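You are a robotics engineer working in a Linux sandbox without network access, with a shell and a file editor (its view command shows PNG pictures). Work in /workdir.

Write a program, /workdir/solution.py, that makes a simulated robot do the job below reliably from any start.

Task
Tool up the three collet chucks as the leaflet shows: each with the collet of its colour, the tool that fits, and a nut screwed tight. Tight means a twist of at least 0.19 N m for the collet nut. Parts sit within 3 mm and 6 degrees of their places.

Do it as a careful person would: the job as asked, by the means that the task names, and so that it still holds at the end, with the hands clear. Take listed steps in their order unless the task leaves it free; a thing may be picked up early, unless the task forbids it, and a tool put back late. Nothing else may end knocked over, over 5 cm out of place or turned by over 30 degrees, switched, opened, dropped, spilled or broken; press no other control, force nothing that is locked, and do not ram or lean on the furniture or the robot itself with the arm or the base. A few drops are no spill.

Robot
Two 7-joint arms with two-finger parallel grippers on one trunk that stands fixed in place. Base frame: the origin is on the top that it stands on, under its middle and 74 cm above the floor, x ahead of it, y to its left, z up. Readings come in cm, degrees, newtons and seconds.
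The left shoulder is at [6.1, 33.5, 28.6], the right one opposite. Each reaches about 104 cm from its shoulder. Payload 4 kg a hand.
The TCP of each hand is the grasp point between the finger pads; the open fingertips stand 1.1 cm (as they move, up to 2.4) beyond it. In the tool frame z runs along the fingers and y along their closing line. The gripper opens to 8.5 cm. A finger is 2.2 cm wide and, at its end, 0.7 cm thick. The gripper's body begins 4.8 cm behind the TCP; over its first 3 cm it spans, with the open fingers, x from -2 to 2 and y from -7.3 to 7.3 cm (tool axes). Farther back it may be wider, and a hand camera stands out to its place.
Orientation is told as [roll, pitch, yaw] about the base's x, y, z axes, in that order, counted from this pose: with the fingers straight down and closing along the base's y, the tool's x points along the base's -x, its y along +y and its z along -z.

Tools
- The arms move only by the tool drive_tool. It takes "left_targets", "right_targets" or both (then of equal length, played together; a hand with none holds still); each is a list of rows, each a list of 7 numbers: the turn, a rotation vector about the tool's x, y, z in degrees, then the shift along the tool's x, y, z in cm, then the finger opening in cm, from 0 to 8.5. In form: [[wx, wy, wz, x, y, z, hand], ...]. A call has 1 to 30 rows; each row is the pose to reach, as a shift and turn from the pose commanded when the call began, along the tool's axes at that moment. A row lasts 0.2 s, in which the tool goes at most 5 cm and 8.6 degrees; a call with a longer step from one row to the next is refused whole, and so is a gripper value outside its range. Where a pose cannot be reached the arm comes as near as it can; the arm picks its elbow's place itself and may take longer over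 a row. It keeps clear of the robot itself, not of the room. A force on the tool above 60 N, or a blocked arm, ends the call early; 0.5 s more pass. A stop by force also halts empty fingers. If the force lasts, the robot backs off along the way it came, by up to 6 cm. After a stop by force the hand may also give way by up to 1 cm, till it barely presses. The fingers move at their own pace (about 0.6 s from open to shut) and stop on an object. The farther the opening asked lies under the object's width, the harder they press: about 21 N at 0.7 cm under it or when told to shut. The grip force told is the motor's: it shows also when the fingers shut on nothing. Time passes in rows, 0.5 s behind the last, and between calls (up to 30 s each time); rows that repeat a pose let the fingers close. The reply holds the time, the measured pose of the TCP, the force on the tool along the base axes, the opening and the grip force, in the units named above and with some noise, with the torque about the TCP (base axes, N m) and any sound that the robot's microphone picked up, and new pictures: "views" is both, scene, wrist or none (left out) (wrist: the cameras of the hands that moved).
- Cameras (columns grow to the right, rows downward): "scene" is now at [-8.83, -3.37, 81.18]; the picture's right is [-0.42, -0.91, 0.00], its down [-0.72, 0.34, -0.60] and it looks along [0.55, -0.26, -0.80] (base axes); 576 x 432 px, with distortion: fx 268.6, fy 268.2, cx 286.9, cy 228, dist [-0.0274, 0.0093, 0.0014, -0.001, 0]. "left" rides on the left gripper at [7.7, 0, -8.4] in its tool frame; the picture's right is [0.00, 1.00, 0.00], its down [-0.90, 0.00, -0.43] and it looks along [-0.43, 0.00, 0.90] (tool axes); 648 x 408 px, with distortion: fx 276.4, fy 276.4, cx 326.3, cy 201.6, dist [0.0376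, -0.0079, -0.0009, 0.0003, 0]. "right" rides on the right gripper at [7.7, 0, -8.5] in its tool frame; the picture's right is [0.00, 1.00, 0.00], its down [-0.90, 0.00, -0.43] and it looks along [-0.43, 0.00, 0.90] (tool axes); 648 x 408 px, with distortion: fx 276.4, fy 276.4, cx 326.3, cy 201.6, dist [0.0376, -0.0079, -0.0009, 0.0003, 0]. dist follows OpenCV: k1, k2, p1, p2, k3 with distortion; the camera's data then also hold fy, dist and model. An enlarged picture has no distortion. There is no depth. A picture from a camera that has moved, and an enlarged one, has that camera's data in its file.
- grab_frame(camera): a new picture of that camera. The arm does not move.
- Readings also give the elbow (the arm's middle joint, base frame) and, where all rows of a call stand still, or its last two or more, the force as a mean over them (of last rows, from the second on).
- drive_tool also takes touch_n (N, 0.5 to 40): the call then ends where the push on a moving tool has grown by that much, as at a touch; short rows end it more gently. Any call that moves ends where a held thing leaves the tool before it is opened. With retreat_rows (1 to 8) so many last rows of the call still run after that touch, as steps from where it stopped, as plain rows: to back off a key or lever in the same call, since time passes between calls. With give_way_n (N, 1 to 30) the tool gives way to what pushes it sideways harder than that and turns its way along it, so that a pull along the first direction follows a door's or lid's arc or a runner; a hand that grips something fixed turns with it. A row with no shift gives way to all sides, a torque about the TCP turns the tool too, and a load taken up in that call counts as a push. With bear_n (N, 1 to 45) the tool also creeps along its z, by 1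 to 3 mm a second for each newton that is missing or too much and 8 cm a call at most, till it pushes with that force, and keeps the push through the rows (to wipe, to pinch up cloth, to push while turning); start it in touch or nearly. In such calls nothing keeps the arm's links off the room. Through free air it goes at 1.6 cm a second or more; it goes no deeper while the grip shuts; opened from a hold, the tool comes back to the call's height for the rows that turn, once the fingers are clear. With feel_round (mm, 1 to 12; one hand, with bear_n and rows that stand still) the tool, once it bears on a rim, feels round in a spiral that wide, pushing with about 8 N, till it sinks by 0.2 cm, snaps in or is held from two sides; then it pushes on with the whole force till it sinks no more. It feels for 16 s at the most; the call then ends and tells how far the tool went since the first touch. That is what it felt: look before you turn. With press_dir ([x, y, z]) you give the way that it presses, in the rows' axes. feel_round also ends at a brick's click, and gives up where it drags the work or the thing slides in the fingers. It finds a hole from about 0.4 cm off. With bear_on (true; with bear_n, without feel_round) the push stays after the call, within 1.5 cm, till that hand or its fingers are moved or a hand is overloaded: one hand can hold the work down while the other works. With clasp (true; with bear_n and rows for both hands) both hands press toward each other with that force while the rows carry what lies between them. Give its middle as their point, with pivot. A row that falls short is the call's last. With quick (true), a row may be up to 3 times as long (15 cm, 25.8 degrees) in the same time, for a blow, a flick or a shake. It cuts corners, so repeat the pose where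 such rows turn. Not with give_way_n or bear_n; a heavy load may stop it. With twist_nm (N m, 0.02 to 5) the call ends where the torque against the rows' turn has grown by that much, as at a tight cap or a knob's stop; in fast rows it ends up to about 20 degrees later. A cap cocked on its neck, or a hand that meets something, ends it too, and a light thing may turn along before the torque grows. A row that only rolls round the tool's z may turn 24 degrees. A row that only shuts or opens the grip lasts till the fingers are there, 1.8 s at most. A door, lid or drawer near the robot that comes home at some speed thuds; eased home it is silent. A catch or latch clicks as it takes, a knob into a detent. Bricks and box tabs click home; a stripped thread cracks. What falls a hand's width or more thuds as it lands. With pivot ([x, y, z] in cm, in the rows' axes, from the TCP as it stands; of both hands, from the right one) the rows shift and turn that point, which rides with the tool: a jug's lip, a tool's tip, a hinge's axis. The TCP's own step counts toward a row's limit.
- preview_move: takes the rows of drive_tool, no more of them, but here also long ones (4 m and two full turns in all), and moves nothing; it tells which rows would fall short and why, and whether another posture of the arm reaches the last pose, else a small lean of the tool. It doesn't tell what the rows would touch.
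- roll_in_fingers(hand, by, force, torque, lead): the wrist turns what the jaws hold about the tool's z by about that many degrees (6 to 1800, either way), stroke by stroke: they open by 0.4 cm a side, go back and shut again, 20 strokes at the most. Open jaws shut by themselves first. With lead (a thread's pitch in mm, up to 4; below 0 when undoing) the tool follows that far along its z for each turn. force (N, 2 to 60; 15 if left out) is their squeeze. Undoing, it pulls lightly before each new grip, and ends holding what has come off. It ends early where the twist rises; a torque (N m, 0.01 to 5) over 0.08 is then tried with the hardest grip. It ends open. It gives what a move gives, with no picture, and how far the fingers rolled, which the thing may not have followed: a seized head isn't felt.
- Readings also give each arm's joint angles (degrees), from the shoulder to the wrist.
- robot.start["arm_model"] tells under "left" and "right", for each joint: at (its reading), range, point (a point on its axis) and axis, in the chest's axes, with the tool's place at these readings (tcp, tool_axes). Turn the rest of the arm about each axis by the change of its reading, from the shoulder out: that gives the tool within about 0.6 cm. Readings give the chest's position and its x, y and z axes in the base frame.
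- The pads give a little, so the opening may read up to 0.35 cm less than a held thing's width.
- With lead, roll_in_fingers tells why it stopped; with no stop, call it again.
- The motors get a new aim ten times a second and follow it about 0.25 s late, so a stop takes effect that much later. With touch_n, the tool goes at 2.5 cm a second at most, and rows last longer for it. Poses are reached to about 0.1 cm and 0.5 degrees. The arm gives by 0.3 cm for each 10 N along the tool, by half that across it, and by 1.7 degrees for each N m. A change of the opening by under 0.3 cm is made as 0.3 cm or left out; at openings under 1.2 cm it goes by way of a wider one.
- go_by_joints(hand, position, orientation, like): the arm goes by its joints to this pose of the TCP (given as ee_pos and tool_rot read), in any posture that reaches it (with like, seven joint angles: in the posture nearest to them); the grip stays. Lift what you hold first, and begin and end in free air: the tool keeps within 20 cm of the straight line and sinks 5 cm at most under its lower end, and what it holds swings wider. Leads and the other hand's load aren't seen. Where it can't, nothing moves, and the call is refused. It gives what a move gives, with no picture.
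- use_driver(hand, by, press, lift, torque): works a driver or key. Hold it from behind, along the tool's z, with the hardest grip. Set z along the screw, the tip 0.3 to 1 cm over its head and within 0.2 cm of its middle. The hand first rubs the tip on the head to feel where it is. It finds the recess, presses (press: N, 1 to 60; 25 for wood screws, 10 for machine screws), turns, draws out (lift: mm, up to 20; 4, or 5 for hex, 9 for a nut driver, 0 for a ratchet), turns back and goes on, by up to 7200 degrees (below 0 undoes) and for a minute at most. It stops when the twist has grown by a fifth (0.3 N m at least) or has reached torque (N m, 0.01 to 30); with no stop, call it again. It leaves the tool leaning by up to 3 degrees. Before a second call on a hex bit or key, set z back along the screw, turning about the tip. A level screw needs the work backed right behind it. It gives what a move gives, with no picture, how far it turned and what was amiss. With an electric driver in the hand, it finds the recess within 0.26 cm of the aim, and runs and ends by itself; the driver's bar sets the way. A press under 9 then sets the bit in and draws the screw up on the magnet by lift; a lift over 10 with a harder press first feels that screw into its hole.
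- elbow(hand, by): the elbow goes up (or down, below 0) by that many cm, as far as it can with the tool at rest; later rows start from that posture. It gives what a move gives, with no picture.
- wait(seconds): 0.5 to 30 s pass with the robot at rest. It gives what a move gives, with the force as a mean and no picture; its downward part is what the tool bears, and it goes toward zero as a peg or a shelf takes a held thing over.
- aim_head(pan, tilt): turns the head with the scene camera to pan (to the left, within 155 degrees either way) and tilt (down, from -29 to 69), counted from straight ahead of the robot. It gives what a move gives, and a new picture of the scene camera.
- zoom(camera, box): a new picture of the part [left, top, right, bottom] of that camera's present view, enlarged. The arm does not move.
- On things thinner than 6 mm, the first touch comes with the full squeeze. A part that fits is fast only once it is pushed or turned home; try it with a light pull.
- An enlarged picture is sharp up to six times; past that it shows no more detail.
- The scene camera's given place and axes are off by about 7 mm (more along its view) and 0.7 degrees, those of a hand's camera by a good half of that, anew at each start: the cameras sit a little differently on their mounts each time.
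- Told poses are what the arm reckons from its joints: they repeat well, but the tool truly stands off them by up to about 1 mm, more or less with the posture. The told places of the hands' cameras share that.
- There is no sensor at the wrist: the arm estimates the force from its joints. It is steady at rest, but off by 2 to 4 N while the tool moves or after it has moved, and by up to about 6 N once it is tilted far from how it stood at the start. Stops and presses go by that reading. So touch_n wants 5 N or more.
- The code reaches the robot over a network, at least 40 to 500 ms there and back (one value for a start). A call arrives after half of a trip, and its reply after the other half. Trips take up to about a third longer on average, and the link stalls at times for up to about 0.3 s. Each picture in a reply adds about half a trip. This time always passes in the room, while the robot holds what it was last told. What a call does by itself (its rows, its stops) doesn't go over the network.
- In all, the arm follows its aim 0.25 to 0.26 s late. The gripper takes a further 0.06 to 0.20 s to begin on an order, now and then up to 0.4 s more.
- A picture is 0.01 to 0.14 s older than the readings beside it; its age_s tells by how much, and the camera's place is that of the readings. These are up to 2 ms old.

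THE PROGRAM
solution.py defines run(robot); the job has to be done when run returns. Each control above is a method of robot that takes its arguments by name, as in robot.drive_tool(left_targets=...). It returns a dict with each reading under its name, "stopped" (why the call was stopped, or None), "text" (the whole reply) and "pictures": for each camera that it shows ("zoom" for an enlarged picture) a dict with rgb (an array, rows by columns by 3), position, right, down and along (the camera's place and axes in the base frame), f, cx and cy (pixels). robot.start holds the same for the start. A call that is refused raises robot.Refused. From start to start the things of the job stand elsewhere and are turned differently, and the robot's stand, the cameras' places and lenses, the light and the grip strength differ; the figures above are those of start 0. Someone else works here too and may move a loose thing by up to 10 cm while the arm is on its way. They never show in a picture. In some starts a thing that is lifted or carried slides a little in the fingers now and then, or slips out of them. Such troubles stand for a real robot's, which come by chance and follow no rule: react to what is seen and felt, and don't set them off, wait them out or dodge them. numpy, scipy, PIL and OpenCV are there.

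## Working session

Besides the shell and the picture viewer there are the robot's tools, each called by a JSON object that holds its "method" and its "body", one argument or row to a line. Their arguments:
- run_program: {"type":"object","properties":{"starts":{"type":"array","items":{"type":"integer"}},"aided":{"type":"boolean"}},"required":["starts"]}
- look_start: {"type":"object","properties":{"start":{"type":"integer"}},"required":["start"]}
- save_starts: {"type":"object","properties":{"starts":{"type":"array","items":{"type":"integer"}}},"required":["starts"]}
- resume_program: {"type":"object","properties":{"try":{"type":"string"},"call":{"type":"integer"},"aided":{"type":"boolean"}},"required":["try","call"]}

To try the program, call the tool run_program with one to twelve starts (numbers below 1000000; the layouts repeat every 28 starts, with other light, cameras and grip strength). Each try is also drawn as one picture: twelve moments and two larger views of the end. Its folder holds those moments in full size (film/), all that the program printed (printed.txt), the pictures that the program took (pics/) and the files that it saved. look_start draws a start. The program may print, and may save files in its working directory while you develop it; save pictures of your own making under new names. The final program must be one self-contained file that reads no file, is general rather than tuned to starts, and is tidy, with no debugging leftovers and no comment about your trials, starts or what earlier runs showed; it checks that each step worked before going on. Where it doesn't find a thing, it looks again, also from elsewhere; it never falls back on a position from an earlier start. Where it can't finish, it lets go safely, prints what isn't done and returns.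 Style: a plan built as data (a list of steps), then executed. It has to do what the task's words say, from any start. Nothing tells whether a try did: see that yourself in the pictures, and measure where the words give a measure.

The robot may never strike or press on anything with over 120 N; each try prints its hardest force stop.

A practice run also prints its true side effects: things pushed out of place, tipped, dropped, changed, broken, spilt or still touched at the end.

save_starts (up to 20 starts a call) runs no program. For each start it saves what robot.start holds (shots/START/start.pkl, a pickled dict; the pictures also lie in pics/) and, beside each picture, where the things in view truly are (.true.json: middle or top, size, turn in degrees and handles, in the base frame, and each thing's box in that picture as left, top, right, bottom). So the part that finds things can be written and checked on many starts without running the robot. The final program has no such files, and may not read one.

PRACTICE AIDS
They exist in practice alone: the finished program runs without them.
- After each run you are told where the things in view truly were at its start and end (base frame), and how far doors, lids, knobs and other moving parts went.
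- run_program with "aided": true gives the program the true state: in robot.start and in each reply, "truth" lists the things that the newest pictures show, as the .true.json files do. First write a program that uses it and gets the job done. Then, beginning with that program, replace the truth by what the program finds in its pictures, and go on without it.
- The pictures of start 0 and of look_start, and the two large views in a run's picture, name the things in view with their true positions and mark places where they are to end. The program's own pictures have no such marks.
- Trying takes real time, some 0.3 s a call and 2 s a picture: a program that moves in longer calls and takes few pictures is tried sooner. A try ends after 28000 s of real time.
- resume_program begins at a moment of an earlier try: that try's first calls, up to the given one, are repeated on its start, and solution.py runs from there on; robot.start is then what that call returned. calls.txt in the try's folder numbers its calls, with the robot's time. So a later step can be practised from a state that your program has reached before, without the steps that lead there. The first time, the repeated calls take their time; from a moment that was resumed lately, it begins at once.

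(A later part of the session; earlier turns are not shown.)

```bash
cd /workdir; sed -n 1,330p src/50_job*
```

```text
# ---------------------------------------------------------------------------------- the job

YAWS = np.arange(0, 360, 15) * DEG
TILTS = np.array([0, -7, 7, -14, 14, -22, 22, -30, 30, -38, 38, -45, 45, -52, -58, -66, -75]) * DEG
HOVER = 7.0   # from this far above its grasp the hand looks at a part
WIDER = 1.6   # how much wider than a part the fingers open
TOUCH_N = 8.0
TIGHTEN_NM = 0.3
SURE = 0.55
ROOMY_HAND = hand_spheres(8.5) + [0, 0, 0, 3.5]


def cheapest(options):
    return sorted(options, key=lambda station: station.cost)


def lowest_fingertip(tools, width):
    """The height of the lowest corner of the fingertips for each pose of the tool."""
    corners = grid([-1.1, 1.1], [-width / 2 - 0.7, width / 2 + 0.7], [fingertip(width)])
    return tools.place[..., 2] + np.min(tools.rot[..., 2, :] @ corners.T, -1)


def grasps(part, yaws, tilt, floor):
    """Poses of the hand round a part, with the fingertips above the floor, and their costs."""
    kind, rot = part.kind, hand_rotation(yaws, tilt)
    tip, grip = fingertip(kind.grip_width), part.pose.to_world([0, 0, kind.grip_height])
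    tools = Pose(grip + (kind.bite - tip) * rot[..., 2], rot)
    lift = np.maximum(floor + 0.25 - lowest_fingertip(tools, kind.grip_width), 0)
    tools = tools.shifted(lift[:, None] * UP)
    if part.lies:
        along = np.arange(-3, 3, 0.05)[:, None] * part.pose.axis
        x, _, z = tools[0].to_local(grip + along).T
        on_pad = (np.abs(x) < 1.1) & (z < tip) & (z > tip - 2.5)
        if on_pad.sum() < 12:
            return tools, lift + np.inf
        tools = tools.shifted(-along[on_pad].mean(0))
    return tools, 2 * tilt ** 2 + 3 * lift


def hand_poses(held, places, lean):
    """Poses of the hand, closing level, that bring a held part's foot to these places with its axis at that slant."""
    swing = np.arctan2(held.pose.axis[0], -held.pose.axis[2])
    rot = np.vstack([hand_rotation(YAWS, sign * lean - swing) for sign in ((1, -1) if lean else (1,))])
    rot, places = np.tile(rot, (len(places), 1, 1)), np.repeat(places, len(rot), 0)
    return Pose(places - rot @ held.pose.place, rot)


class Job:
    def __init__(self, robot):
        self.rig, self.world = Rig(robot), World()
        self.arms = self.rig.arms
        self.sightings = []  # (camera's name, its view, chuck's number, pixel)
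        self.disproved = []  # parts that were not where the head's camera had shown them
        self.last_seen = None

    def chuck(self, colour):
        return next(chuck for chuck in self.world.chucks if chuck.colour == colour)

    # ------------------------------------------------------------------------- moving about

    def obstacles(self, arm):
        """What an arm has to keep clear of. One arm works at a time; the other waits at home."""
        other = next(other for other in self.arms if other is not arm)
        return Solids(self.world.hulls(cautious=True) + self.rig.mast + [self.rig.head] + other.hulls(other.home))

    def hiders(self, camera, without=()):
        """What may stand in a camera's way."""
        return Solids(self.world.hulls(without) + self.rig.hulls(camera))

    def go(self, arm, posture):
        for stop in route(arm, posture, self.obstacles(arm)):
            arm.trail.append(arm.posture)
            arm.swing(stop)

    def park(self, but=None):
        for arm in self.arms:
            if arm is not but and not arm.parked:
                self.go(arm, np.append(arm.home[:6], arm.posture[6]))
                arm.parked = True

    def travel(self, options, opening=None):
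        """Take an arm to the first of these stations that it can get to."""
        trouble = Trouble("no arm reaches there")
        for station in options[:6]:
            self.park(but=station.arm)
            if opening and abs(opening - station.arm.opening) > 0.3:
                station.arm.fingers(opening)
            try:
                self.go(station.arm, station.posture)
                return station
            except Slipped:
                raise
            except Trouble as latest:
                trouble = latest
        raise trouble

    def viewpoints(self, arm, target, distance, tilts):
        """Poses of the hand in which its camera looks straight at the target, with their costs."""
        yaw, tilt = grid(YAWS, np.array(tilts) * DEG).T
        rot, mount = hand_rotation(yaw, tilt), self.rig.mounts[arm.side]
        return Pose(target - apply(rot, mount.place + distance * mount.axis), rot), tilt ** 2

    # ------------------------------------------------------------------- getting to know the bench

    def map_bench(self):
        """Lift both arms out of the head's view and find the fixtures and the chucks' colours."""
        for arm in self.arms:
            if not arm.parked:
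                arm.swing(arm.home)
                arm.parked = True
        trouble = None
        for pan, tilt in ((0, 60), (-20, 55), (20, 55)):
            overview = self.rig.aim_head(pan, tilt)
            try:
                block = self.world.map_fixtures(overview, Solids(self.rig.hulls("scene")))
                self.world.chucks = [Chuck("", place) for place in block.to_world(CHUCK_ROW)]
                self.world.place_block(block)
                view = self.rig.zoom("scene", block.to_world(CHUCK_ROW), 6)
                self.sightings.clear()
                if self.sight_chucks("scene", view, 1.5) < 2:
                    raise Trouble("the chucks are not in view")
                self.adjust()
                return self.read_bands(view)
            except Trouble as latest:
                trouble = latest
        raise trouble

    def read_bands(self, view):
        view.correct(self.rig.mount_errors["scene"])

        def band(chuck, colour):
            points = chuck.place + BAND
            near = np.argsort(norm(points - view.pose.place))[:len(points) // 3]
            return view.sample("is " + colour, view.project(points[near])).mean()

        order = max(permutations(COLLETS), key=lambda order: sum(map(band, self.world.chucks, order)))
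        if sorted(map(band, self.world.chucks, order))[1] < 0.2:
            raise Trouble("the colours of the chucks can't be told")
        for chuck, colour in zip(self.world.chucks, order):
            chuck.colour = colour

    def find_chuck(self, camera, view, chuck, reach):
        """Where a picture shows a chuck, by its flange and by the cap of a collet in it; or None."""
        solids, outlines = self.hiders(camera, without=(chuck, "block", "bench")), [FLANGE]
        if len(chuck.parts) == 1:
            cap = chuck.parts[0].kind
            outlines.append(Outline(cap.outlines[0].points + (cap.rest - FLANGE_TOP) * UP, cap.mark))
        pose = slide(view, outlines, Pose(chuck.place), level_shifts(reach, 0.2), solids)[1]
        pose = slide(view, outlines, pose, level_shifts(0.5, 0.1), solids)[1]
        pose, found, visible = fit(view, outlines, pose, [1, 1, 0, 0, 0, 0], solids)
        return pose.place if np.max(found / np.maximum(visible, 40)) > 0.6 else None

    def sight_chucks(self, camera, view, reach):
        places = [self.find_chuck(camera, view, chuck, reach) for chuck in self.world.chucks]
        seen = [(camera, view, number, view.project(place)) for number, place in enumerate(places) if place is not None]
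        self.sightings += seen
        return len(seen)

    def adjust(self):
        """Find the block's pose and the errors of the cameras' mounts that fit all sightings best."""
        errors, block = self.rig.mount_errors, self.world.block
        spread = np.array([[0.7, 0.7, 1.2] + [0.7 * DEG] * 3] + [[0.4, 0.4, 0.7] + [0.5 * DEG] * 3] * 2)

        def misfit(x):
            errors.update(zip(errors, x[3:].reshape(3, 6) * spread))
            self.world.place_block(block.then(upright(x[0], x[1], 0, x[2] / 10)))
            rest = [x[3:]]
            for camera, view, number, pixel in self.sightings:
                view.correct(errors[camera])
                place = self.world.chucks[number].place
                off = (view.project(place) - pixel) / view.pixels_per_cm(place) / 0.04
                rest.append(off / (1 + off @ off / 9) ** 0.25)
            return np.concatenate(rest)

        misfit(least_squares(misfit, np.append([0, 0, 0], list(errors.values()) / spread)).x)

    def calibrate(self, side):
        """Look at the chucks from several sides, to learn how the hand's camera sits on its mount."""
        arm = next(arm for arm in self.arms if arm.side == side)
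        good, closings = 0, []
        for distance in (32, 20, 20, 32, 24):
            goals, costs = self.viewpoints(arm, self.world.block.to_world(CHUCK_ROW[1]), distance, (-30, -15, 0, 10))
            for closing in closings:
                costs = costs + 8 * ramp(goals.rot[:, :, 1] @ closing, np.cos(75 * DEG), 1)
            options = stations(arm, goals, costs, 0, hand_spheres(8.5), self.obstacles(arm))
            if options and good < 4:
                closings.append(self.travel(options, 8.5).goal.rot[:, 1])
                good += self.sight_chucks(side, self.rig.look(side), self.world.doubt + 0.5) > 1
                self.adjust()
        if good < 2:
            raise Trouble(f"the {side} camera could not be calibrated")

    def measure_fixtures(self):
        """Map the fixtures anew, now that the head's camera is calibrated."""
        self.park()
        world, corners = self.world, box_corners(STAND_SIZE)
        world.map_fixtures(self.rig.look("scene"), Solids(self.rig.hulls("scene")))
        view = self.rig.zoom("scene", world.stand.to_world(corners), 3)
        world.stand = fit_fixture(view, world.stand, corners, self.hiders("scene", without=["stand"]))
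        world.doubt = 0.8

    # ------------------------------------------------------------------------ finding the parts

    def missing(self):
        """The kinds of which fewer parts are known than the chucks take."""
        known = self.world.loose + [part for chuck in self.world.chucks for part in chuck.parts]
        known = [part.kind for part in known + [arm.held for arm in self.arms if arm.held]]
        return [kind for kind in KINDS if known.count(kind) < (len(self.world.chucks) if kind is NUT else 1)]

    def credible(self, camera, part):
        return camera != "scene" or not any(other.kind is part.kind and norm(other.mark - part.mark) < 2.5
                                            for other in self.disproved)

    def scan(self, camera, views):
        """Take note of the missing parts that show in these pictures: first of those that plainly stand there."""
        for fallen, enough in ((False, 0.85), (True, SURE)):
            solids, guesses = self.hiders(camera), []
            for kind in self.missing():
                found = [recognise(view, kind, spot, self.world, solids, fallen)
                         for view in views for spot in patches(view, kind, self.world, solids)]
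                found = apart(guess for guess in found if guess.sure > 0.3 and self.credible(camera, guess.part))
                if fallen:
                    found = [recognise(self.rig.zoom(camera, part.points, 2), kind, part.mark, self.world, solids)
                             for _, part in found[:4]]
                guesses += found
            for sure, part in apart(guess for guess in guesses if guess.sure > enough):
                if part.kind in self.missing() and self.credible(camera, part):
                    self.world.loose.append(part)

    def inspect(self, camera, chuck, kinds):
        """The part of one of these kinds that a camera shows on the chuck's axis, or None."""
        view = self.rig.zoom(camera, np.array([chuck.at(BLOCK_SIZE[2]), chuck.at(CAP_HEIGHT + 4)]), 3)
        place = self.find_chuck(camera, view, chuck, 0.6)
        solids = self.hiders(camera, without=[part for part in chuck.parts if part.kind in kinds])
        sure, part = surest(sitting(view, kind, chuck.place if place is None else place, solids) for kind in kinds)
        return part if sure > SURE - 0.1 else None

    def in_sight(self, camera, solids, cells):
        pixels = camera.project(cells)
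        return camera.shows(pixels, 8) & (camera.pixels_per_cm(cells) > 1.8) & ~solids.hide(camera.pose.place, cells)

    def survey(self):
        """Look for the missing parts with the head's camera: on the chucks, and then all over the bench."""
        self.park()
        for chuck in self.world.chucks:
            kinds = [kind for kind in self.missing() if kind not in [part.kind for part in chuck.parts]]
            part = self.inspect("scene", chuck, kinds) if self.last_seen is not None and kinds else None
            if part and self.credible("scene", part):
                self.world.loose.append(part)
        if self.missing():
            head, cells = self.rig.camera("scene"), self.world.cells(2.5, margin=-2).reshape(-1, 3) + UP
            pixels, size = head.project(cells), head.size * 0.3
            low, high = np.maximum(pixels.min(0) - 8, 0), np.minimum(pixels.max(0) + 8, head.size)
            corners = grid(*(np.linspace(a, b - s, int(np.ceil((b - a - s) / (0.82 * s))) + 1)
                             for a, b, s in zip(low, high, size)))
            self.scan("scene", [self.rig.enlarge("scene", [*corner, *(corner + size)]) for corner in corners
                                if np.all((pixels > corner) & (pixels < corner + size), 1).any()])

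    def search(self, kind):
        """Look for a part with the hands' cameras, first where it is likeliest and the head's can't see."""
        head, solids = self.rig.camera("scene"), self.hiders("scene")
        cells = self.world.cells(2.5, margin=-2).reshape(-1, 3) + UP
        cells = cells[solids.distances(cells)[:, 1:].min(1) > 0.3]
        seen = np.all([self.in_sight(head, solids, cells + shift) for shift in rings((2, 0), count=4)], 0)
        chances = np.where(seen, 0.01, 1.0) / (1 + (norm(cells - self.world.block.place) / 35) ** 4)
        if self.last_seen is not None:
            chances += np.where(seen, 0.5, 3.0) / (1 + (norm((cells - self.last_seen)[:, :2]) / 12) ** 4)
        for _ in range(14):
            if self.loose(kind):
                return
            target = cells[np.argmax((norm(cells[:, None] - cells) < 8) @ chances * np.sqrt(chances))]
            near = norm(cells - target) < 16
            fixed = Solids(self.world.hulls() + self.rig.mast + [arm.hulls(arm.home)[0] for arm in self.arms])
            options = []
            for arm, distance in product(self.arms, (28, 40)):
                goals, costs = self.viewpoints(arm, target, distance, (-50, -25, 0, 20))
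                cameras = [self.rig.camera(arm.side, goals[i]) for i in range(len(costs))]
                gain = [self.in_sight(camera, fixed, cells[near]) for camera in cameras] @ chances[near] / chances[near].sum()
                costs = np.where(gain > 0.1, costs + 6 * (1 - gain), np.inf)
                options += stations(arm, goals, costs, 0, ROOMY_HAND, self.obstacles(arm))
            try:
                side = self.travel(cheapest(option for option in options if option.cost < 12), 8.5).arm.side
            except Trouble:
                chances[norm(cells - target) < 9] *= 0.003
                continue
            view = self.rig.look(side)
            self.scan(side, [view])
            shown = self.in_sight(view, self.hiders(side), cells) & (view.pixels_per_cm(cells) > 6)
            chances[shown | (norm(cells - target) < 4)] *= 0.003

    def loose(self, kind):
        return [part for part in self.world.loose if part.kind is kind]

    def locate(self, kind):
        """The loose parts of a kind. If none is known they are sought, in the end with all that is known in doubt."""
        for anew in (False, True):
            if anew and not self.loose(kind):
                self.world.loose, self.disproved = [], []
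            misled = sum(part.kind is kind for part in self.disproved) > 1
            for seek in (self.survey, lambda: self.search(kind))[::-1 if misled else 1]:
                if not self.loose(kind):
                    seek()
        if not self.loose(kind):
            raise Trouble(f"no {kind.name} was found")
        return self.loose(kind)

    # --------------------------------------------------------------------------- taking a part

    def floor_under(self, part):
        """What the fingertips have to stay above when they take this part."""
        if any(norm((part.middle - chuck.place)[:2]) < 1.5 for chuck in self.world.chucks):
            return part.kind.floor
        return max(part.points[:, 2].min() - 0.1, self.world.surface(part.middle))

    def placings(self, arm, held, chuck, solids):
        """Stations from which the held part goes straight down into the chuck, as far as the fingers allow."""
        kind = held.kind
        goals = hand_poses(held, [chuck.at(kind.rest + 0.05)], 0)
        short = max(kind.floor + 0.25 - lowest_fingertip(goals, kind.grip_width).min(), 0)
        costs = 2 * short + 1.5 * slant(-goals.axis) ** 2
        return stations(arm, goals.shifted(short * UP), costs, chuck.top + 2.5 - kind.rest - short,
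                        hand_spheres(kind.grip_width + WIDER), solids)

    def restings(self, arm, held, solids):
        """Stations at which the held part is set down on a free spot of the bench, upright if that can be."""
        kind, cells = held.kind, self.world.cells(3, margin=-10).reshape(-1, 3)
        room = solids.distances(cells + UP)[:, 1:].min(1)
        cells = cells[np.argsort(np.abs(norm(cells - arm.chain.shoulder) - 58) - 4 * np.minimum(room, 12))[:3]]
        for lean in [0] * kind.stands + [kind.lying]:
            foot = -np.min(rings(*kind.profile, count=4) @ turn_about(LEFT, lean)[2])
```

```bash
cd /workdir; sed -n '331,$p' src/50_job*; cat src/60_plan*
```

```text
            goals = hand_poses(held, cells + (foot + 0.05) * UP, lean)
            short = np.maximum(0.25 - lowest_fingertip(goals, kind.grip_width), 0)
            costs = np.where(short < 1, 3 * short + 1.5 * slant(-goals.axis) ** 2, np.inf)
            options = stations(arm, goals.shifted(short[:, None] * UP), costs, 4,
                               hand_spheres(kind.grip_width + WIDER), solids)
            if options:
                return options
        return []

    def plan_take(self, parts, onward):
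        """One of the parts and the stations for taking it with a grasp that serves onward too; or None."""
        lowest, best, solids = np.inf, None, {arm: self.obstacles(arm) for arm in self.arms}
        for tilt, part, arm in product(TILTS, parts, self.arms):
            for yaws in heading(part.pose.axis) + np.array([[0], [np.pi]]) if part.lies else [YAWS]:
                goals, costs = grasps(part, yaws, tilt, self.floor_under(part))
                costs = costs + 2.5 * abs(tilt) * (not part.lies) + 0.4 * arm.parked
                if costs.min() + 1.5 > lowest:
                    continue
                takes = stations(arm, goals, costs, HOVER, hand_spheres(part.kind.grip_width + WIDER), solids[arm])
                if takes and takes[0].cost < lowest:
                    puts = onward(arm, Part(part.kind, takes[0].goal.undone().then(part.pose)), solids[arm])
                    if puts and takes[0].cost + puts[0].cost < lowest:
                        lowest, best = takes[0].cost + puts[0].cost, (part, takes)
        return best

    def look_again(self, arm, part):
        """Measure a loose part from above it. If it isn't there, it is forgotten and sought around."""
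        view = self.rig.zoom(arm.side, part.points, 2.2)
        solids = self.hiders(arm.side, without=[part])
        if self.floor_under(part) > BLOCK_SIZE[2] + 1:
            place = min((chuck.place for chuck in self.world.chucks), key=lambda place: norm(place - part.middle))
            sure, seen = sitting(view, part.kind, place, solids)
        else:
            sure, seen = settle(view, part.kind, part.pose, solids, 1.6)
            if sure < 0.85 or part.lies:
                sure, seen = surest([Guess(sure + 0.04, seen), recognise(view, part.kind, seen.mark, self.world, solids)])
        if sure > SURE - 0.1:
            part.pose = seen.pose
            return True
        self.forget(arm, part)
        return False

    def forget(self, arm, part):
        self.world.loose.remove(part)
        self.disproved.append(part)
        self.last_seen = part.middle
        self.scan(arm.side, [self.rig.look(arm.side)])

    def take(self, kind, chuck):
        """Pick up a loose part of this kind, if possible as the chuck needs it; returns the arm that holds it."""
        for _ in range(6):
            parts = self.locate(kind)
            plan = (self.plan_take(parts, lambda arm, held, solids: self.placings(arm, held, chuck, solids))
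                    or self.plan_take(parts, self.restings))
            if not plan:
                self.disproved += parts
                self.world.loose = [part for part in self.world.loose if part not in parts]
                raise Trouble(f"the {kind.name} is out of reach")
            part, options = plan
            station = self.travel(options, kind.grip_width + WIDER)
            arm, planned = station.arm, part.pose
            if not self.look_again(arm, part):
                continue
            change = Pose(part.pose.place, turn_between(planned.axis, part.pose.axis) @ planned.rot)
            goal = change.then(planned.undone().then(station.goal))
            if (norm(goal.place - station.goal.place) > 1.2 or planned.axis @ part.pose.axis < np.cos(5 * DEG)
                    or descent_gaps(goal[None], HOVER, arm.spheres, self.obstacles(arm)).min() < TOUCH_GAP / 2):
                continue
            arm.glide(goal.shifted(HOVER * UP))
            gripped = arm.glide(goal, TOUCH_N, step=0.5) and self.grip(arm, part)
            self.last_seen = part.middle
            arm.rise(HOVER)
            if gripped:
                return arm
        raise Trouble(f"the {kind.name} could not be taken")

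    def grip(self, arm, part):
        """With the open fingers round a part: see that it is still there, centre them on it and shut them."""
        kind, view = part.kind, self.rig.zoom(arm.side, part.points, 1.2)
        sure, seen = settle(view, kind, part.pose, self.hiders(arm.side, without=[part]), 0.6)
        if sure < 0.2:
            return False
        shift = (seen.mark - part.mark) * [1, 1, 0] * (sure > SURE)
        if norm(shift) > 0.15:
            arm.glide(arm.pose.shifted(shift), TOUCH_N, step=0.2)
        arm.fingers(0)
        if abs(arm.width - kind.grip_width + 0.1) > 0.4:
            arm.fingers(kind.grip_width + WIDER)
            return False
        pose = arm.pose.undone().then(part.pose.shifted(shift))
        rot, grip = turn_about(LEFT, np.arctan2(pose.axis[0], pose.axis[2])), [0, 0, kind.grip_height]
        arm.held = Part(kind, Pose(pose.to_world(grip) * [1, 0, 1] - rot @ grip, rot))
        self.world.loose.remove(part)
        return True

    # ---------------------------------------------------------------------- putting it in a chuck

    def measure_held(self, arm, view):
        """Measure how the part sits in the fingers."""
        sure, part = in_fingers(view, arm.load, arm.pose, Solids(self.world.hulls()))
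        if sure > 0.3:
            arm.held = Part(part.kind, arm.pose.undone().then(part.pose))

    def align(self, arm, chuck, height):
        """Bring the held part upright onto the chuck's axis, with its foot at that height."""
        for _ in range(6):
            view = self.rig.zoom(arm.side, np.vstack([arm.load.points, chuck.place + FLANGE.points]), 0.8)
            self.measure_held(arm, view)
            pose, place = arm.load.pose, self.find_chuck(arm.side, view, chuck, 0.6)
            place = chuck.place if place is None else place
            straight = slant(pose.axis) < 1.2 * DEG
            wanted = Pose(np.append(place[:2], height), pose.rot if straight else turn_between(pose.axis, UP) @ pose.rot)
            off = wanted.place - pose.place
            if straight and norm(off[:2]) < arm.held.kind.play and abs(off[2]) < 0.3:
                return
            goal = wanted.then(arm.held.pose.undone())
            if slant(pose.axis) > 8 * DEG:
                self.travel(self.placings(arm, arm.held, chuck, self.obstacles(arm)))
            else:
                arm.glide(goal, step=0.4)

    def insert(self, arm, chuck):
        kind = arm.held.kind
        options = self.placings(arm, arm.held, chuck, self.obstacles(arm))
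        if not options:
            raise Trouble(f"the {kind.name} has to be set down and taken in another way")
        self.travel(options)
        for attempt in range(4):
            self.align(arm, chuck, chuck.top + 0.6)
            depth = min(arm.load.pose.place[2] - kind.rest - 0.05,
                        lowest_fingertip(arm.pose, kind.grip_width) - kind.floor - 0.2)
            goal = arm.pose.shifted(-depth * UP)
            arm.glide(goal, TOUCH_N, step=0.2)
            allowed = 0.25 if kind is NUT else 0.4 * depth
            if attempt and kind in TOOLS.values() and arm.pose.place[2] - goal.place[2] > allowed:
                arm.feel_down(TOUCH_N, 4)
            if arm.pose.place[2] - goal.place[2] < allowed:
                return self.release(arm)
            arm.glide(goal.shifted(depth * UP), step=0.5)
        raise Trouble(f"the {kind.name} does not go into the {chuck.colour} chuck")

    def release(self, arm):
        part, arm.held = arm.load, None
        self.last_seen = part.middle
        arm.fingers(part.kind.grip_width + WIDER)
        arm.rise(HOVER - 2)
        return part

    def examine(self, arm, chuck, height):
        """The chuck's last part as it is seen now, or None. If it seems above that height, the head looks too."""
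        kinds = [chuck.parts[-1].kind]
        part = self.inspect(arm.side, chuck, kinds)
        if part and part.pose.place[2] < height + 0.2:
            return part
        self.park()
        return self.inspect("scene", chuck, kinds) or part

    def put(self, colour, kind):
        """Put a part into the chuck of that colour and see that it sits there."""
        chuck = self.chuck(colour)
        seated = Part(kind, Pose(chuck.at(kind.rest)))
        for part in self.locate(kind):
            if norm(part.mark - seated.mark) < 0.3:
                self.world.loose.remove(part)
                return chuck.parts.append(seated)
        arm = self.take(kind, chuck)
        self.insert(arm, chuck)
        chuck.parts.append(seated)
        part = self.examine(arm, chuck, kind.rest)
        if part is None or part.pose.place[2] > kind.rest + 0.3:
            chuck.parts.pop()
            self.world.loose += [part] if part else []
            raise Trouble(f"the {kind.name} is not seated in the {colour} chuck")

    # ------------------------------------------------------------------------------- screwing

    def screwings(self, arm, chuck):
        """Stations over a nut, dearer where the elbow's swing with the strokes brings it near something."""
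        solids, spheres = self.obstacles(arm), hand_spheres(NUT.grip_width + WIDER)
        for station in stations(arm, *grasps(chuck.parts[-1], YAWS, 0, NUT.floor), HOVER, spheres, solids):
            postures, gaps = np.tile(station.posture, (2, 1)), []
            for angle in np.arange(0, 100, 10) * DEG:
                rolled = station.goal.then(Pose(np.zeros((2, 3)), turn_about(UP, [angle, -angle])))
                postures = arm.chain.follow(postures, rolled)[0]
                gaps.append(arm.chain.link_gaps(postures, spheres, solids).min(0))
            yield station._replace(cost=station.cost + 0.3 * np.sum(np.maximum(10 - np.min(gaps, 0), 0))
                                   + abs(station.posture[6]))

    def screw(self, colour):
        """Screw the nut down till the twist is reached, and see that it is down."""
        chuck = self.chuck(colour)
        if chuck.parts[-1].kind is not NUT:
            self.put(colour, NUT)
        options = cheapest(station for arm in self.arms for station in self.screwings(arm, chuck))
        station = self.travel(options, NUT.grip_width + WIDER)
        arm = station.arm
        place = self.find_chuck(arm.side, self.rig.zoom(arm.side, chuck.place + FLANGE.points, 1.5), chuck, 0.6)
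        goal = station.goal if place is None else station.goal.shifted(place - chuck.place)
        arm.glide(goal.shifted(HOVER * UP))
        if not arm.glide(goal, TOUCH_N, step=0.5):
            arm.rise(HOVER)
            raise Trouble(f"the fingers met something over the {colour} chuck")
        arm.glide(goal)
        for _ in range(4):
            stopped = self.rig.call("roll_in_fingers", hand=arm.side, by=1800, force=20, torque=TIGHTEN_NM,
                                    lead=THREAD_LEAD_MM)["stopped"]
            if stopped:
                break
        arm.fingers(NUT.grip_width + WIDER)
        arm.rise(HOVER - 2)
        nut = self.examine(arm, chuck, NUT_SEAT)
        if nut is None or nut.pose.place[2] > NUT.rest - 0.2 and not stopped:
            chuck.parts.pop()
            self.world.loose += [nut] if nut else []
            raise Trouble(f"the nut has not caught the thread of the {colour} chuck")
        chuck.parts[-1] = Part(NUT, Pose(chuck.at(nut.pose.place[2])))
        if "twist" not in str(stopped) or nut.pose.place[2] > NUT_SEAT + 0.3:
            raise Trouble(f"the nut of the {colour} chuck is not down and tight")

    # ------------------------------------------------------------------------------- recovering

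    def set_down(self, arm):
        """Set the held part down on a free spot, or else on what is right under it."""
        try:
            arm.glide(self.travel(self.restings(arm, arm.held, self.obstacles(arm))).goal, TOUCH_N, step=0.4)
        except Slipped:
            raise
        except Trouble:
            for _ in range(8):
                if not arm.glide(arm.pose.shifted(-8 * UP), TOUCH_N, step=0.5):
                    break
        self.world.loose.append(self.release(arm))

    def recover(self):
        """Leave the hands empty after something went wrong."""
        for arm in self.arms:
            try:
                if arm.held:
                    self.set_down(arm)
            except Trouble as trouble:
                print(f"emptying the {arm.side} hand: {trouble}")
            if not arm.parked:
                self.last_seen = arm.pose.place


# --------------------------------------------------------------------------------- the plan

# A step is left out if an earlier step of one of the groups that it needs could not be done.
Step = namedtuple("Step", "text group needs action arguments")


def bench_step(text, action, *arguments):
    return Step(text, "bench", {"bench"}, action, arguments)


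def chuck_step(text, action, colour, *arguments):
    return Step(text, colour, {"bench", colour}, action, (colour, *arguments))


PLAN = [
    bench_step("map the bench", Job.map_bench),
    *(bench_step(f"calibrate the {side} camera", Job.calibrate, side) for side in ("left", "right")),
    bench_step("measure the fixtures", Job.measure_fixtures),
    bench_step("find the parts", Job.survey),
    *(chuck_step(f"put the {kinds[colour].name} into the {colour} chuck", Job.put, colour, kinds[colour])
      for kinds in (COLLETS, TOOLS) for colour in COLLETS),
    *(step for colour in COLLETS for step in (
        chuck_step(f"set a nut on the {colour} chuck", Job.put, colour, NUT),
        chuck_step(f"screw the nut of the {colour} chuck tight", Job.screw, colour))),
    Step("take the hands away", "end", set(), Job.park, ()),
]
TRIES = 5


def carry_out(job, step):
    for _ in range(TRIES):
        try:
            step.action(job, *step.arguments)
            return True
        except Trouble as trouble:
            print(f"{step.text}: {trouble}")
            job.recover()
    return False


def run(robot):
    job, undone = Job(robot), []
    for step in PLAN:
        if any(earlier.group in step.needs for earlier in undone) or not carry_out(job, step):
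            undone.append(step)
    print("Not done: " + "; ".join(step.text for step in undone) if undone else "All three chucks are tooled up.")
```

```bash
cd /workdir; cat dev/hook.py; cat dev/t0.py; cat dev/t20.py; cat dev/v.sh dev/ev.sh dev/build.sh dev/sub.py; nproc; free -g; df -h /workdir | tail -1
```

```text
# ===== development hook =====
import pickle, time, traceback, os
np.set_printoptions(precision=2, suppress=True, linewidth=200)
_log = open('log.txt', 'w'); _S = {'n': 0, 'pic': 0, 'truth': [], 'job': None}
def log(*a): print('[%d %.0fs]' % (_S['n'], _S['job'].rig.reading['t'] if _S['job'] else 0), *a, file=_log, flush=True)
_call = Rig.call
def _c(self, control, **k):
    _S['n'] += 1
    if _S['n'] > CAP: raise RuntimeError('call cap')
    try: r = _call(self, control, **k)
    except Trouble as t: _S['n'] -= 1; log('REFUSED', t, {a: np.round(b, 0) if a != 'hand' else b for a, b in k.items() if a in ('hand', 'position', 'orientation', 'like')}); raise
    if r.get('truth') is not None: _S['truth'] = r['truth']
    if r.get('pictures'):
        _S['last'] = list(r['pictures'].values())[0]
        for m in _S['pics']: m.append((k, _S['last']))
    for t in r.get('truth') or []:
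        key = t['name'] if 'nut' not in t['name'] else tuple(np.round(t['centre']))
        _S['all'][key] = dict(t, n=_S['n'])
    side = k.get('hand') or next((s for s in ('left', 'right') if s + '_targets' in k), None)
    ex = [x for x in r['text'].split('\n') if not x.startswith(('left_', 'right_', 'chest', 'head pan', 't:', 'right joints allow', 'left joints allow', 'stopped: None'))]
    if side:
        log('  ', control[:5], side[0], r[side + '_ee_pos'], r[side + '_tool_rot'], 'w', r[side + '_gripper_width'], 'F', r[side + '_force'], 'T', r[side + '_ft_torque'][2], 'q', np.round(r[side + '_joint angles']).astype(int), ex or '')
    for arm in self.arms:
        if arm.held and side and _S['truth']:
            t = tru(arm.held.kind, arm.load.middle)
            if t: log('  INHAND', t['name'], 'true-believed', arm.pose.rot.T @ (t['centre'] - arm.load.middle), 'dz %.2f' % (t['centre'][2] - arm.load.middle[2]), 'tilt', t['tilt'], 'vs %.0f' % (slant(arm.load.pose.axis) / DEG))
    return r
_gl = Arm.glide
def _g(self, goal, *a, **k):
    p0 = self.pose; r = _gl(self, goal, *a, **k)
    if r: log('  GL', self.side[0], goal.place - p0.place, self.pose.place - goal.place, turn_vector(self.pose.rot @ goal.rot.T) / DEG)
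    return r
Arm.glide = _g
Rig.call = _c
def tru(kind, near):
    m = [t for t in _S['truth'] if t['name'].endswith(kind.name)]
    return min(m, key=lambda t: norm(np.array(t['centre']) - near)) if m else None
def vs(part):
    t = tru(part.kind, part.middle)
    return '%s %s sl%.1f' % (part.kind.name, part.middle, slant(part.pose.axis) / DEG) + (' ERR %s tilt %s' % (part.middle - t['centre'], t['tilt']) if t else '')
def overlay(tag, view, items, keep=None):
    im = np.ascontiguousarray(view.rgb[..., ::-1].astype(np.uint8))
    for outs, pose in items:
        for o in outs:
            for p in trace(view, o, pose, Solids([BENCH_TOP]), 0.15)[1]: cv2.circle(im, tuple(int(x * 16) for x in p), 12, (255, 0, 255), -1, cv2.LINE_AA, 4)
    cv2.imwrite('o%03d_%s.jpg' % (_S['n'], tag), im)
    if KEEP: pickle.dump(dict(pic=_S['last'], items=[(p.place, p.rot) for _, p in items], truth=_S['truth'], errs=_S['job'].rig.mount_errors, read={k: v for k, v in _S['job'].rig.reading.items() if k not in ('pictures', 'text', 'arm_model')}, keep=keep), open('k%03d_%s.pkl' % (_S['n'], tag), 'wb'))
_zoom = Rig.zoom
def _z(self, *a):
    _S['view'] = _zoom(self, *a); return _S['view']
Rig.zoom = _z
def after(name, f):
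    g = getattr(Job, name)
    def w(self, *a, **k):
        t0 = time.process_time(); r = g(self, *a, **k); _S['cpu'] = time.process_time() - t0; f(self, r, *a, **k); return r
    w.__name__ = name; setattr(Job, name, w)
    for i, s in enumerate(PLAN):
        if s.action is g: PLAN[i] = s._replace(action=w)
after('calibrate', lambda j, r, side: log('CAL', side, {k: np.append(v[:3], v[3:] / DEG) for k, v in j.rig.mount_errors.items()}, 'block', j.world.block.place, heading(j.world.block.rot[:, 0]) / DEG, [c.colour for c in j.world.chucks], 'leaflet', j.world.leaflet.to_world([0, LEAFLET_DEPTH / 2, 0]), 'wall', j.world.wall(), len(j.sightings)))
after('survey', lambda j, r: log('SURVEY', [(p.kind.name, p.middle.round(1).tolist(), round(slant(p.pose.axis) / DEG)) for p in j.world.loose], 'missing', [k.name for k in j.missing()]))
after('plan_take', lambda j, r, *a: r and log('PLAN', vs(r[0]), r[1][0].arm.side, 'cost %.1f tilt %.0f cpu %.1f' % (r[1][0].cost, slant(-r[1][0].goal.axis) / DEG, _S['cpu'])))
after('travel', lambda j, r, *a: log('AT cost %.1f cpu %.1f' % (r.cost, _S['cpu'])))
def _la(j, r, arm, part): log('LOOK', r, vs(part), 'sure %.2f' % _S.get('sure', 0)); overlay('look', _S['view'], [(part.kind.outlines, part.pose)], part.kind.name)
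after('look_again', _la)
def _mh(j, r, arm, view, *a):
    p = Part(arm.held.kind, arm.pose.then(arm.held.pose)); log('HELD', vs(p), 'in hand', arm.held.pose.place, arm.held.pose.axis, 'sure %.2f' % _S.get('sure', 0)); overlay('held', view, [(p.kind.outlines, p.pose)], p.kind.name)
after('measure_held', _mh)
after('find_chuck', lambda j, r, cam, view, chuck, reach: log('CHUCK', cam, chuck.colour, r))
def _in(j, r, cam, chuck, kinds): log('INSPECT', cam, chuck.colour, r and vs(r), 'sure %.2f' % _S.get('sure', 0)); overlay('insp', _S['view'], [(r.kind.outlines, r.pose)] if r else [], (r.kind if r else kinds[0]).name)
after('inspect', _in)
def _gr(j, r, arm, part): log('GRIP', r, vs(part), 'sure %.2f' % _S.get('sure', 0), arm.held and arm.held.pose.place); overlay('grip', _S['view'], [(part.kind.outlines, part.pose)], part.kind.name)
after('grip', _gr)
after('scan', lambda j, r, cam, views: log('SCAN', cam, [vs(p) for p in j.world.loose if cam != 'scene' or _S['n'] > 40][-2:], 'missing', [k.name for k in j.missing()], 'cpu %.1f' % _S['cpu']))
def _sure(name):
    g = globals()[name]
    def w(*a, **k):
        r = g(*a, **k); _S['sure'] = r.sure; return r
    globals()[name] = w
for _n in ('surest', 'settle'): _sure(_n)
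_init = Job.__init__
def _i(self, robot): _init(self, robot); _S['job'] = self
Job.__init__ = _i
_carry = carry_out
def carry_out(job, step):
    i = [s.text for s in PLAN].index(step.text)
    log('STEP', i, step.text)
    if i > LAST: return True
    ok = _carry(job, step)
    if EXTRA and i == LAST: EXTRA(job)
    return ok
_print = print
def print(*a, **k):
    if 'file' not in k: log('PRINT', *a)
    _print(*a, **k)
_run = run
def run(robot):
    t0 = time.process_time()
    try: _run(robot)
    except Exception: log(traceback.format_exc()); _print(traceback.format_exc()[-900:])
    log('END cpu %.0f' % (time.process_time() - t0))
def _P(p): return None if p is None else (p.place, p.rot)
def _Q(p): return p and (p.kind.name, _P(p.pose))
def state(j):
    w, g = j.world, j.rig
    return dict(poses={n: _P(getattr(w, n)) for n in ('bench', 'block', 'stand', 'leaflet')}, size=w.bench_size, doubt=w.doubt,
        chucks=[(c.colour, c.place, [_Q(p) for p in c.parts]) for c in w.chucks], loose=[_Q(p) for p in w.loose], disproved=[_Q(p) for p in j.disproved], last_seen=j.last_seen,
        read={k: v for k, v in g.reading.items() if k not in ('pictures', 'text', 'arm_model', 'truth')}, held=[_Q(a.held) for a in j.arms], parked=[a.parked for a in j.arms], opening=[a.opening for a in j.arms], mast=g.mast, head=g.head, errs=dict(g.mount_errors),
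        scene={k: v for k, v in g.wide['scene'].items() if k != 'rgb'})
_S['pics'] = []
_vi = View.__init__
def _v(self, picture, e): _vi(self, picture, e); self.raw = picture
View.__init__ = _v
def case(name):
    g = getattr(Job, name)
    def w(self, *a, **k):
        st = state(self); n = _S['n']; mine = []; _S['pics'].append(mine); tr = list(_S['truth'])
        args = [('arm', x.side) if isinstance(x, Arm) else ('part', _Q(x), x in self.world.loose and self.world.loose.index(x)) if isinstance(x, Part) else ('chuck', x.colour) if isinstance(x, Chuck) else ('view', x.raw) if isinstance(x, View) else ('views', [v.raw for v in x]) if isinstance(x, list) and x and isinstance(x[0], View) else ('kinds', [q.name for q in x]) if isinstance(x, list) else ('raw', x) for x in a]
        try: return g(self, *a, **k)
        finally:
            _S['pics'].remove(mine) if _S['pics'][-1] is not mine else _S['pics'].pop()
            if CASES: pickle.dump(dict(state=st, args=args, pics=mine, truth=list(_S['all'].values()), now=_S['truth']), open('c%03d_%s.pkl' % (n, name), 'wb'))
    w.__name__ = name; setattr(Job, name, w)
for _n in ('scan', 'look_again', 'grip', 'inspect', 'measure_held'): case(_n)
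_S['all'] = {}
CASES = True
KEEP, LAST, EXTRA, CAP, DROP, DROP2 = False, 99, None, 700, 0, 0
after('measure_fixtures', lambda j, r: log('FIX stand', j.world.stand.place, heading(j.world.stand.rot[:, 0]) / DEG))
_rng = np.random.default_rng(int(time.time() * 1000) % 100000); _dropped = []
def _drop(job, arm, far):
    key = (arm.held.kind, sum(len(c.parts) for c in job.world.chucks))
    if key in _dropped: return
    _dropped.append(key); log('FORCED DROP', arm.held.kind.name)
    d = _rng.uniform(-1, 1, 2) * far
    arm.glide(Pose(arm.pose.place + [*d, 0], turn(_rng.normal(0, 5, 3) * DEG) @ arm.pose.rot))
    arm.fingers(arm.held.kind.grip_width + 1); arm.fingers(0); arm.check_grip()
_take = Job.take
def _t(self, kind, chuck):
    arm = _take(self, kind, chuck)
    if _rng.random() < DROP: _drop(self, arm, 1.5)
    return arm
Job.take = _t
_align = Job.align
def _a(self, arm, chuck, height):
    if _rng.random() < DROP2 and arm.load.pose.place[2] > height + 1: _drop(self, arm, 3)
    return _align(self, arm, chuck, height)
Job.align = _a

exec(open('dev/t1.py').read())
import os
def pic(f):
    d=json.load(open(f[:-4]+'.json')); d['rgb']=cv2.imread(f)[...,::-1].copy(); return d
class Fake:
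    def __init__(s,st): s.start=st
def truth(s):
    T=[]
    for c in ('scene','left','right'): T+=json.load(open(f'shots/{s%28}/pics/000_{c}.true.json'))['things']
    return list({(t['name'],tuple(t['centre'])):t for t in T}.values())
exec('def marks'+open('dev/t10.py').read().split('def marks')[1].split('if __name__')[0])
def std_world():
    w=World(); w.bench=upright(58,0); w.bench_size=np.array([140.,130]); w.block=upright(58,-10); w.stand=upright(30,-10); w.leaflet=upright(70,13); w.doubt=.8; return w
def crop(v,im,p,cm=6):
    h=int(cm*v.pixels_per_cm(p)); c=v.project(p).astype(int); return cv2.copyMakeBorder(im,h,h,h,h,cv2.BORDER_CONSTANT)[c[1]:c[1]+2*h,c[0]:c[0]+2*h]
exec('def load'+open('dev/t7.py').read().split('def load')[1].split('if __name__')[0])
KN={k.name:k for k in KINDS}
_Pp=lambda p: p and Pose(*p)
_Qq=lambda q: q and Part(KN[q[0]],Pose(*q[1]))
def restore(job,st):
    w,g=job.world,job.rig
    for n,p in st['poses'].items(): setattr(w,n,_Pp(p))
    w.bench_size,w.doubt=st['size'],st['doubt']; w.chucks=[Chuck(c,p,[_Qq(q) for q in ps]) for c,p,ps in st['chucks']]
    w.loose=[_Qq(q) for q in st['loose']]; job.disproved=[_Qq(q) for q in st['disproved']]; job.last_seen=st['last_seen']
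    g.reading=st['read']; g.mast,g.head,g.mount_errors=st['mast'],st['head'],st['errs']; g.wide['scene']=dict(g.wide['scene'],**st['scene'])
    for a,h,p,o in zip(job.arms,st['held'],st['parked'],st['opening']): a.held,a.parked,a.opening=_Qq(h),p,o
    return job
_starts={}
def case(f):
    d=L(f); s=int(f.split('start')[1].split('/')[0])%28
    if s not in _starts: _starts[s]=L(f'shots/{s}/start.pkl')
    d['job']=restore(Job(Fake(_starts[s])),d['state']); return d
def tru(d,kind,near=None):
    m=[t for t in (d['now'] if any(t['name'].endswith(kind.name) for t in d['now']) else d['truth']) if t['name'].endswith(kind.name)]
    return min(m,key=lambda t:norm(np.array(t['centre'])-near)) if m and near is not None else m[0] if m else None
exec(open('dev/t0.py').read())
def replay(f):
    d=case(f); j=d['job']; pics=iter(d['pics'])
    def call(control,**k):
        kk,p=next(pics); return {'pictures':{'zoom':p,k['camera']:p}}
    j.rig.call=call; return d,j
def scanned(f):
    d,j=replay(f); cam=d['args'][0][1]; n=len(j.world.loose)
    j.scan(cam,[View(p,j.rig.mount_errors[cam]) for p in d['args'][1][1]]); return d,j,j.world.loose[n:]
if __name__=='__main__':
    d,j,new=scanned(sys.argv[1]); part=new[0]; print(part.kind.name,part.middle,part.pose.axis)
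    for tilt in TILTS:
      for arm in j.arms:
        for yaws in heading(part.pose.axis)+np.array([[0],[np.pi]]):
            goals,costs=grasps(part,yaws,tilt,j.floor_under(part)); S=j.obstacles(arm); sp=hand_spheres(part.kind.grip_width+WIDER)
            g=descent_gaps(goals,HOVER,sp,S)[0]; t=stations(arm,goals,costs,HOVER,sp,S)
            if arm is j.arms[0] or t:
                held=Part(part.kind,goals[0].undone().then(part.pose))
                print('%4.0f'%(tilt/DEG),arm.side[0],'%4.0f'%(yaws[0]/DEG),'cost %.1f gap %.2f #%d'%(costs[0],g.min(),g.argmin()),len(t),t and (len(j.placings(arm,held,j.world.chucks[0],S)),len(j.restings(arm,held,S))),end=' | ')
      print()
#!/bin/bash
# v.sh run from to [all]
awk -v a=$2 -v b=$3 '{n=substr($1,2)+0} n>=a && n<=b' runs/$1/log.txt | grep -v -E "INHAND|  GL |CHUCK" | ( [ -z "$4" ] && grep -v ']    ' || cat ) | sed -E 's/ T \S+ q / q /; s/ +/ /g; s/\[ /[/g; s/ \]/]/g' | cut -c1-${W:-170}
#!/bin/bash
# ev.sh run : the events after each drop
grep -E "FORCED|PRINT|SCAN|LOOK|GRIP|PLAN|REFUSED" runs/$1/log.txt | sed -E "s/\['[^']*', '/['/; s/ +/ /g; s/\[ /[/g; s/ \]/]/g; s/ cpu \S+//; s/(put the|set a) [a-z ]*: //; s/ [0-9]+s\]/]/; s/ sure / s/" | awk -v a=${2:-0} -v b=${3:-9999} '{n=substr($1,2)+0} n>=a && n<=b' | cut -c1-${W:-130}
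#!/bin/bash
# usage: build.sh final | build.sh [python lines appended after the hook]
cd /workdir
if [ "$1" = final ]; then cat src/*.py > solution.py; else cat src/*.py dev/hook.py > solution.py; echo "$1" >> solution.py; fi
python3 -m py_compile solution.py && wc -l solution.py
def sub(f,a,b,n=1):
    s=open(f).read(); assert s.count(a)>=1,(f,a); s=s.replace(a,b) if n==0 else s.replace(a,b,n); open(f,'w').write(s)
def between(f,a,b,new):
    s=open(f).read(); i=s.index(a); j=s.index(b,i+1) if b else len(s); open(f,'w').write(s[:i]+new+s[j:])
H='src/00_head.py'; PA='src/10_parts.py'; V='src/20_vision.py'; W='src/30_world.py'; J='src/50_job.py'; A='src/40_arm.py'; P='src/60_plan.py'
2
               total        used        free      shared  buff/cache   available
Mem:               3           0           3           0           0           3
Swap:              0           0           0
/dev/vda        252G  6.7G   75G   9% /
```

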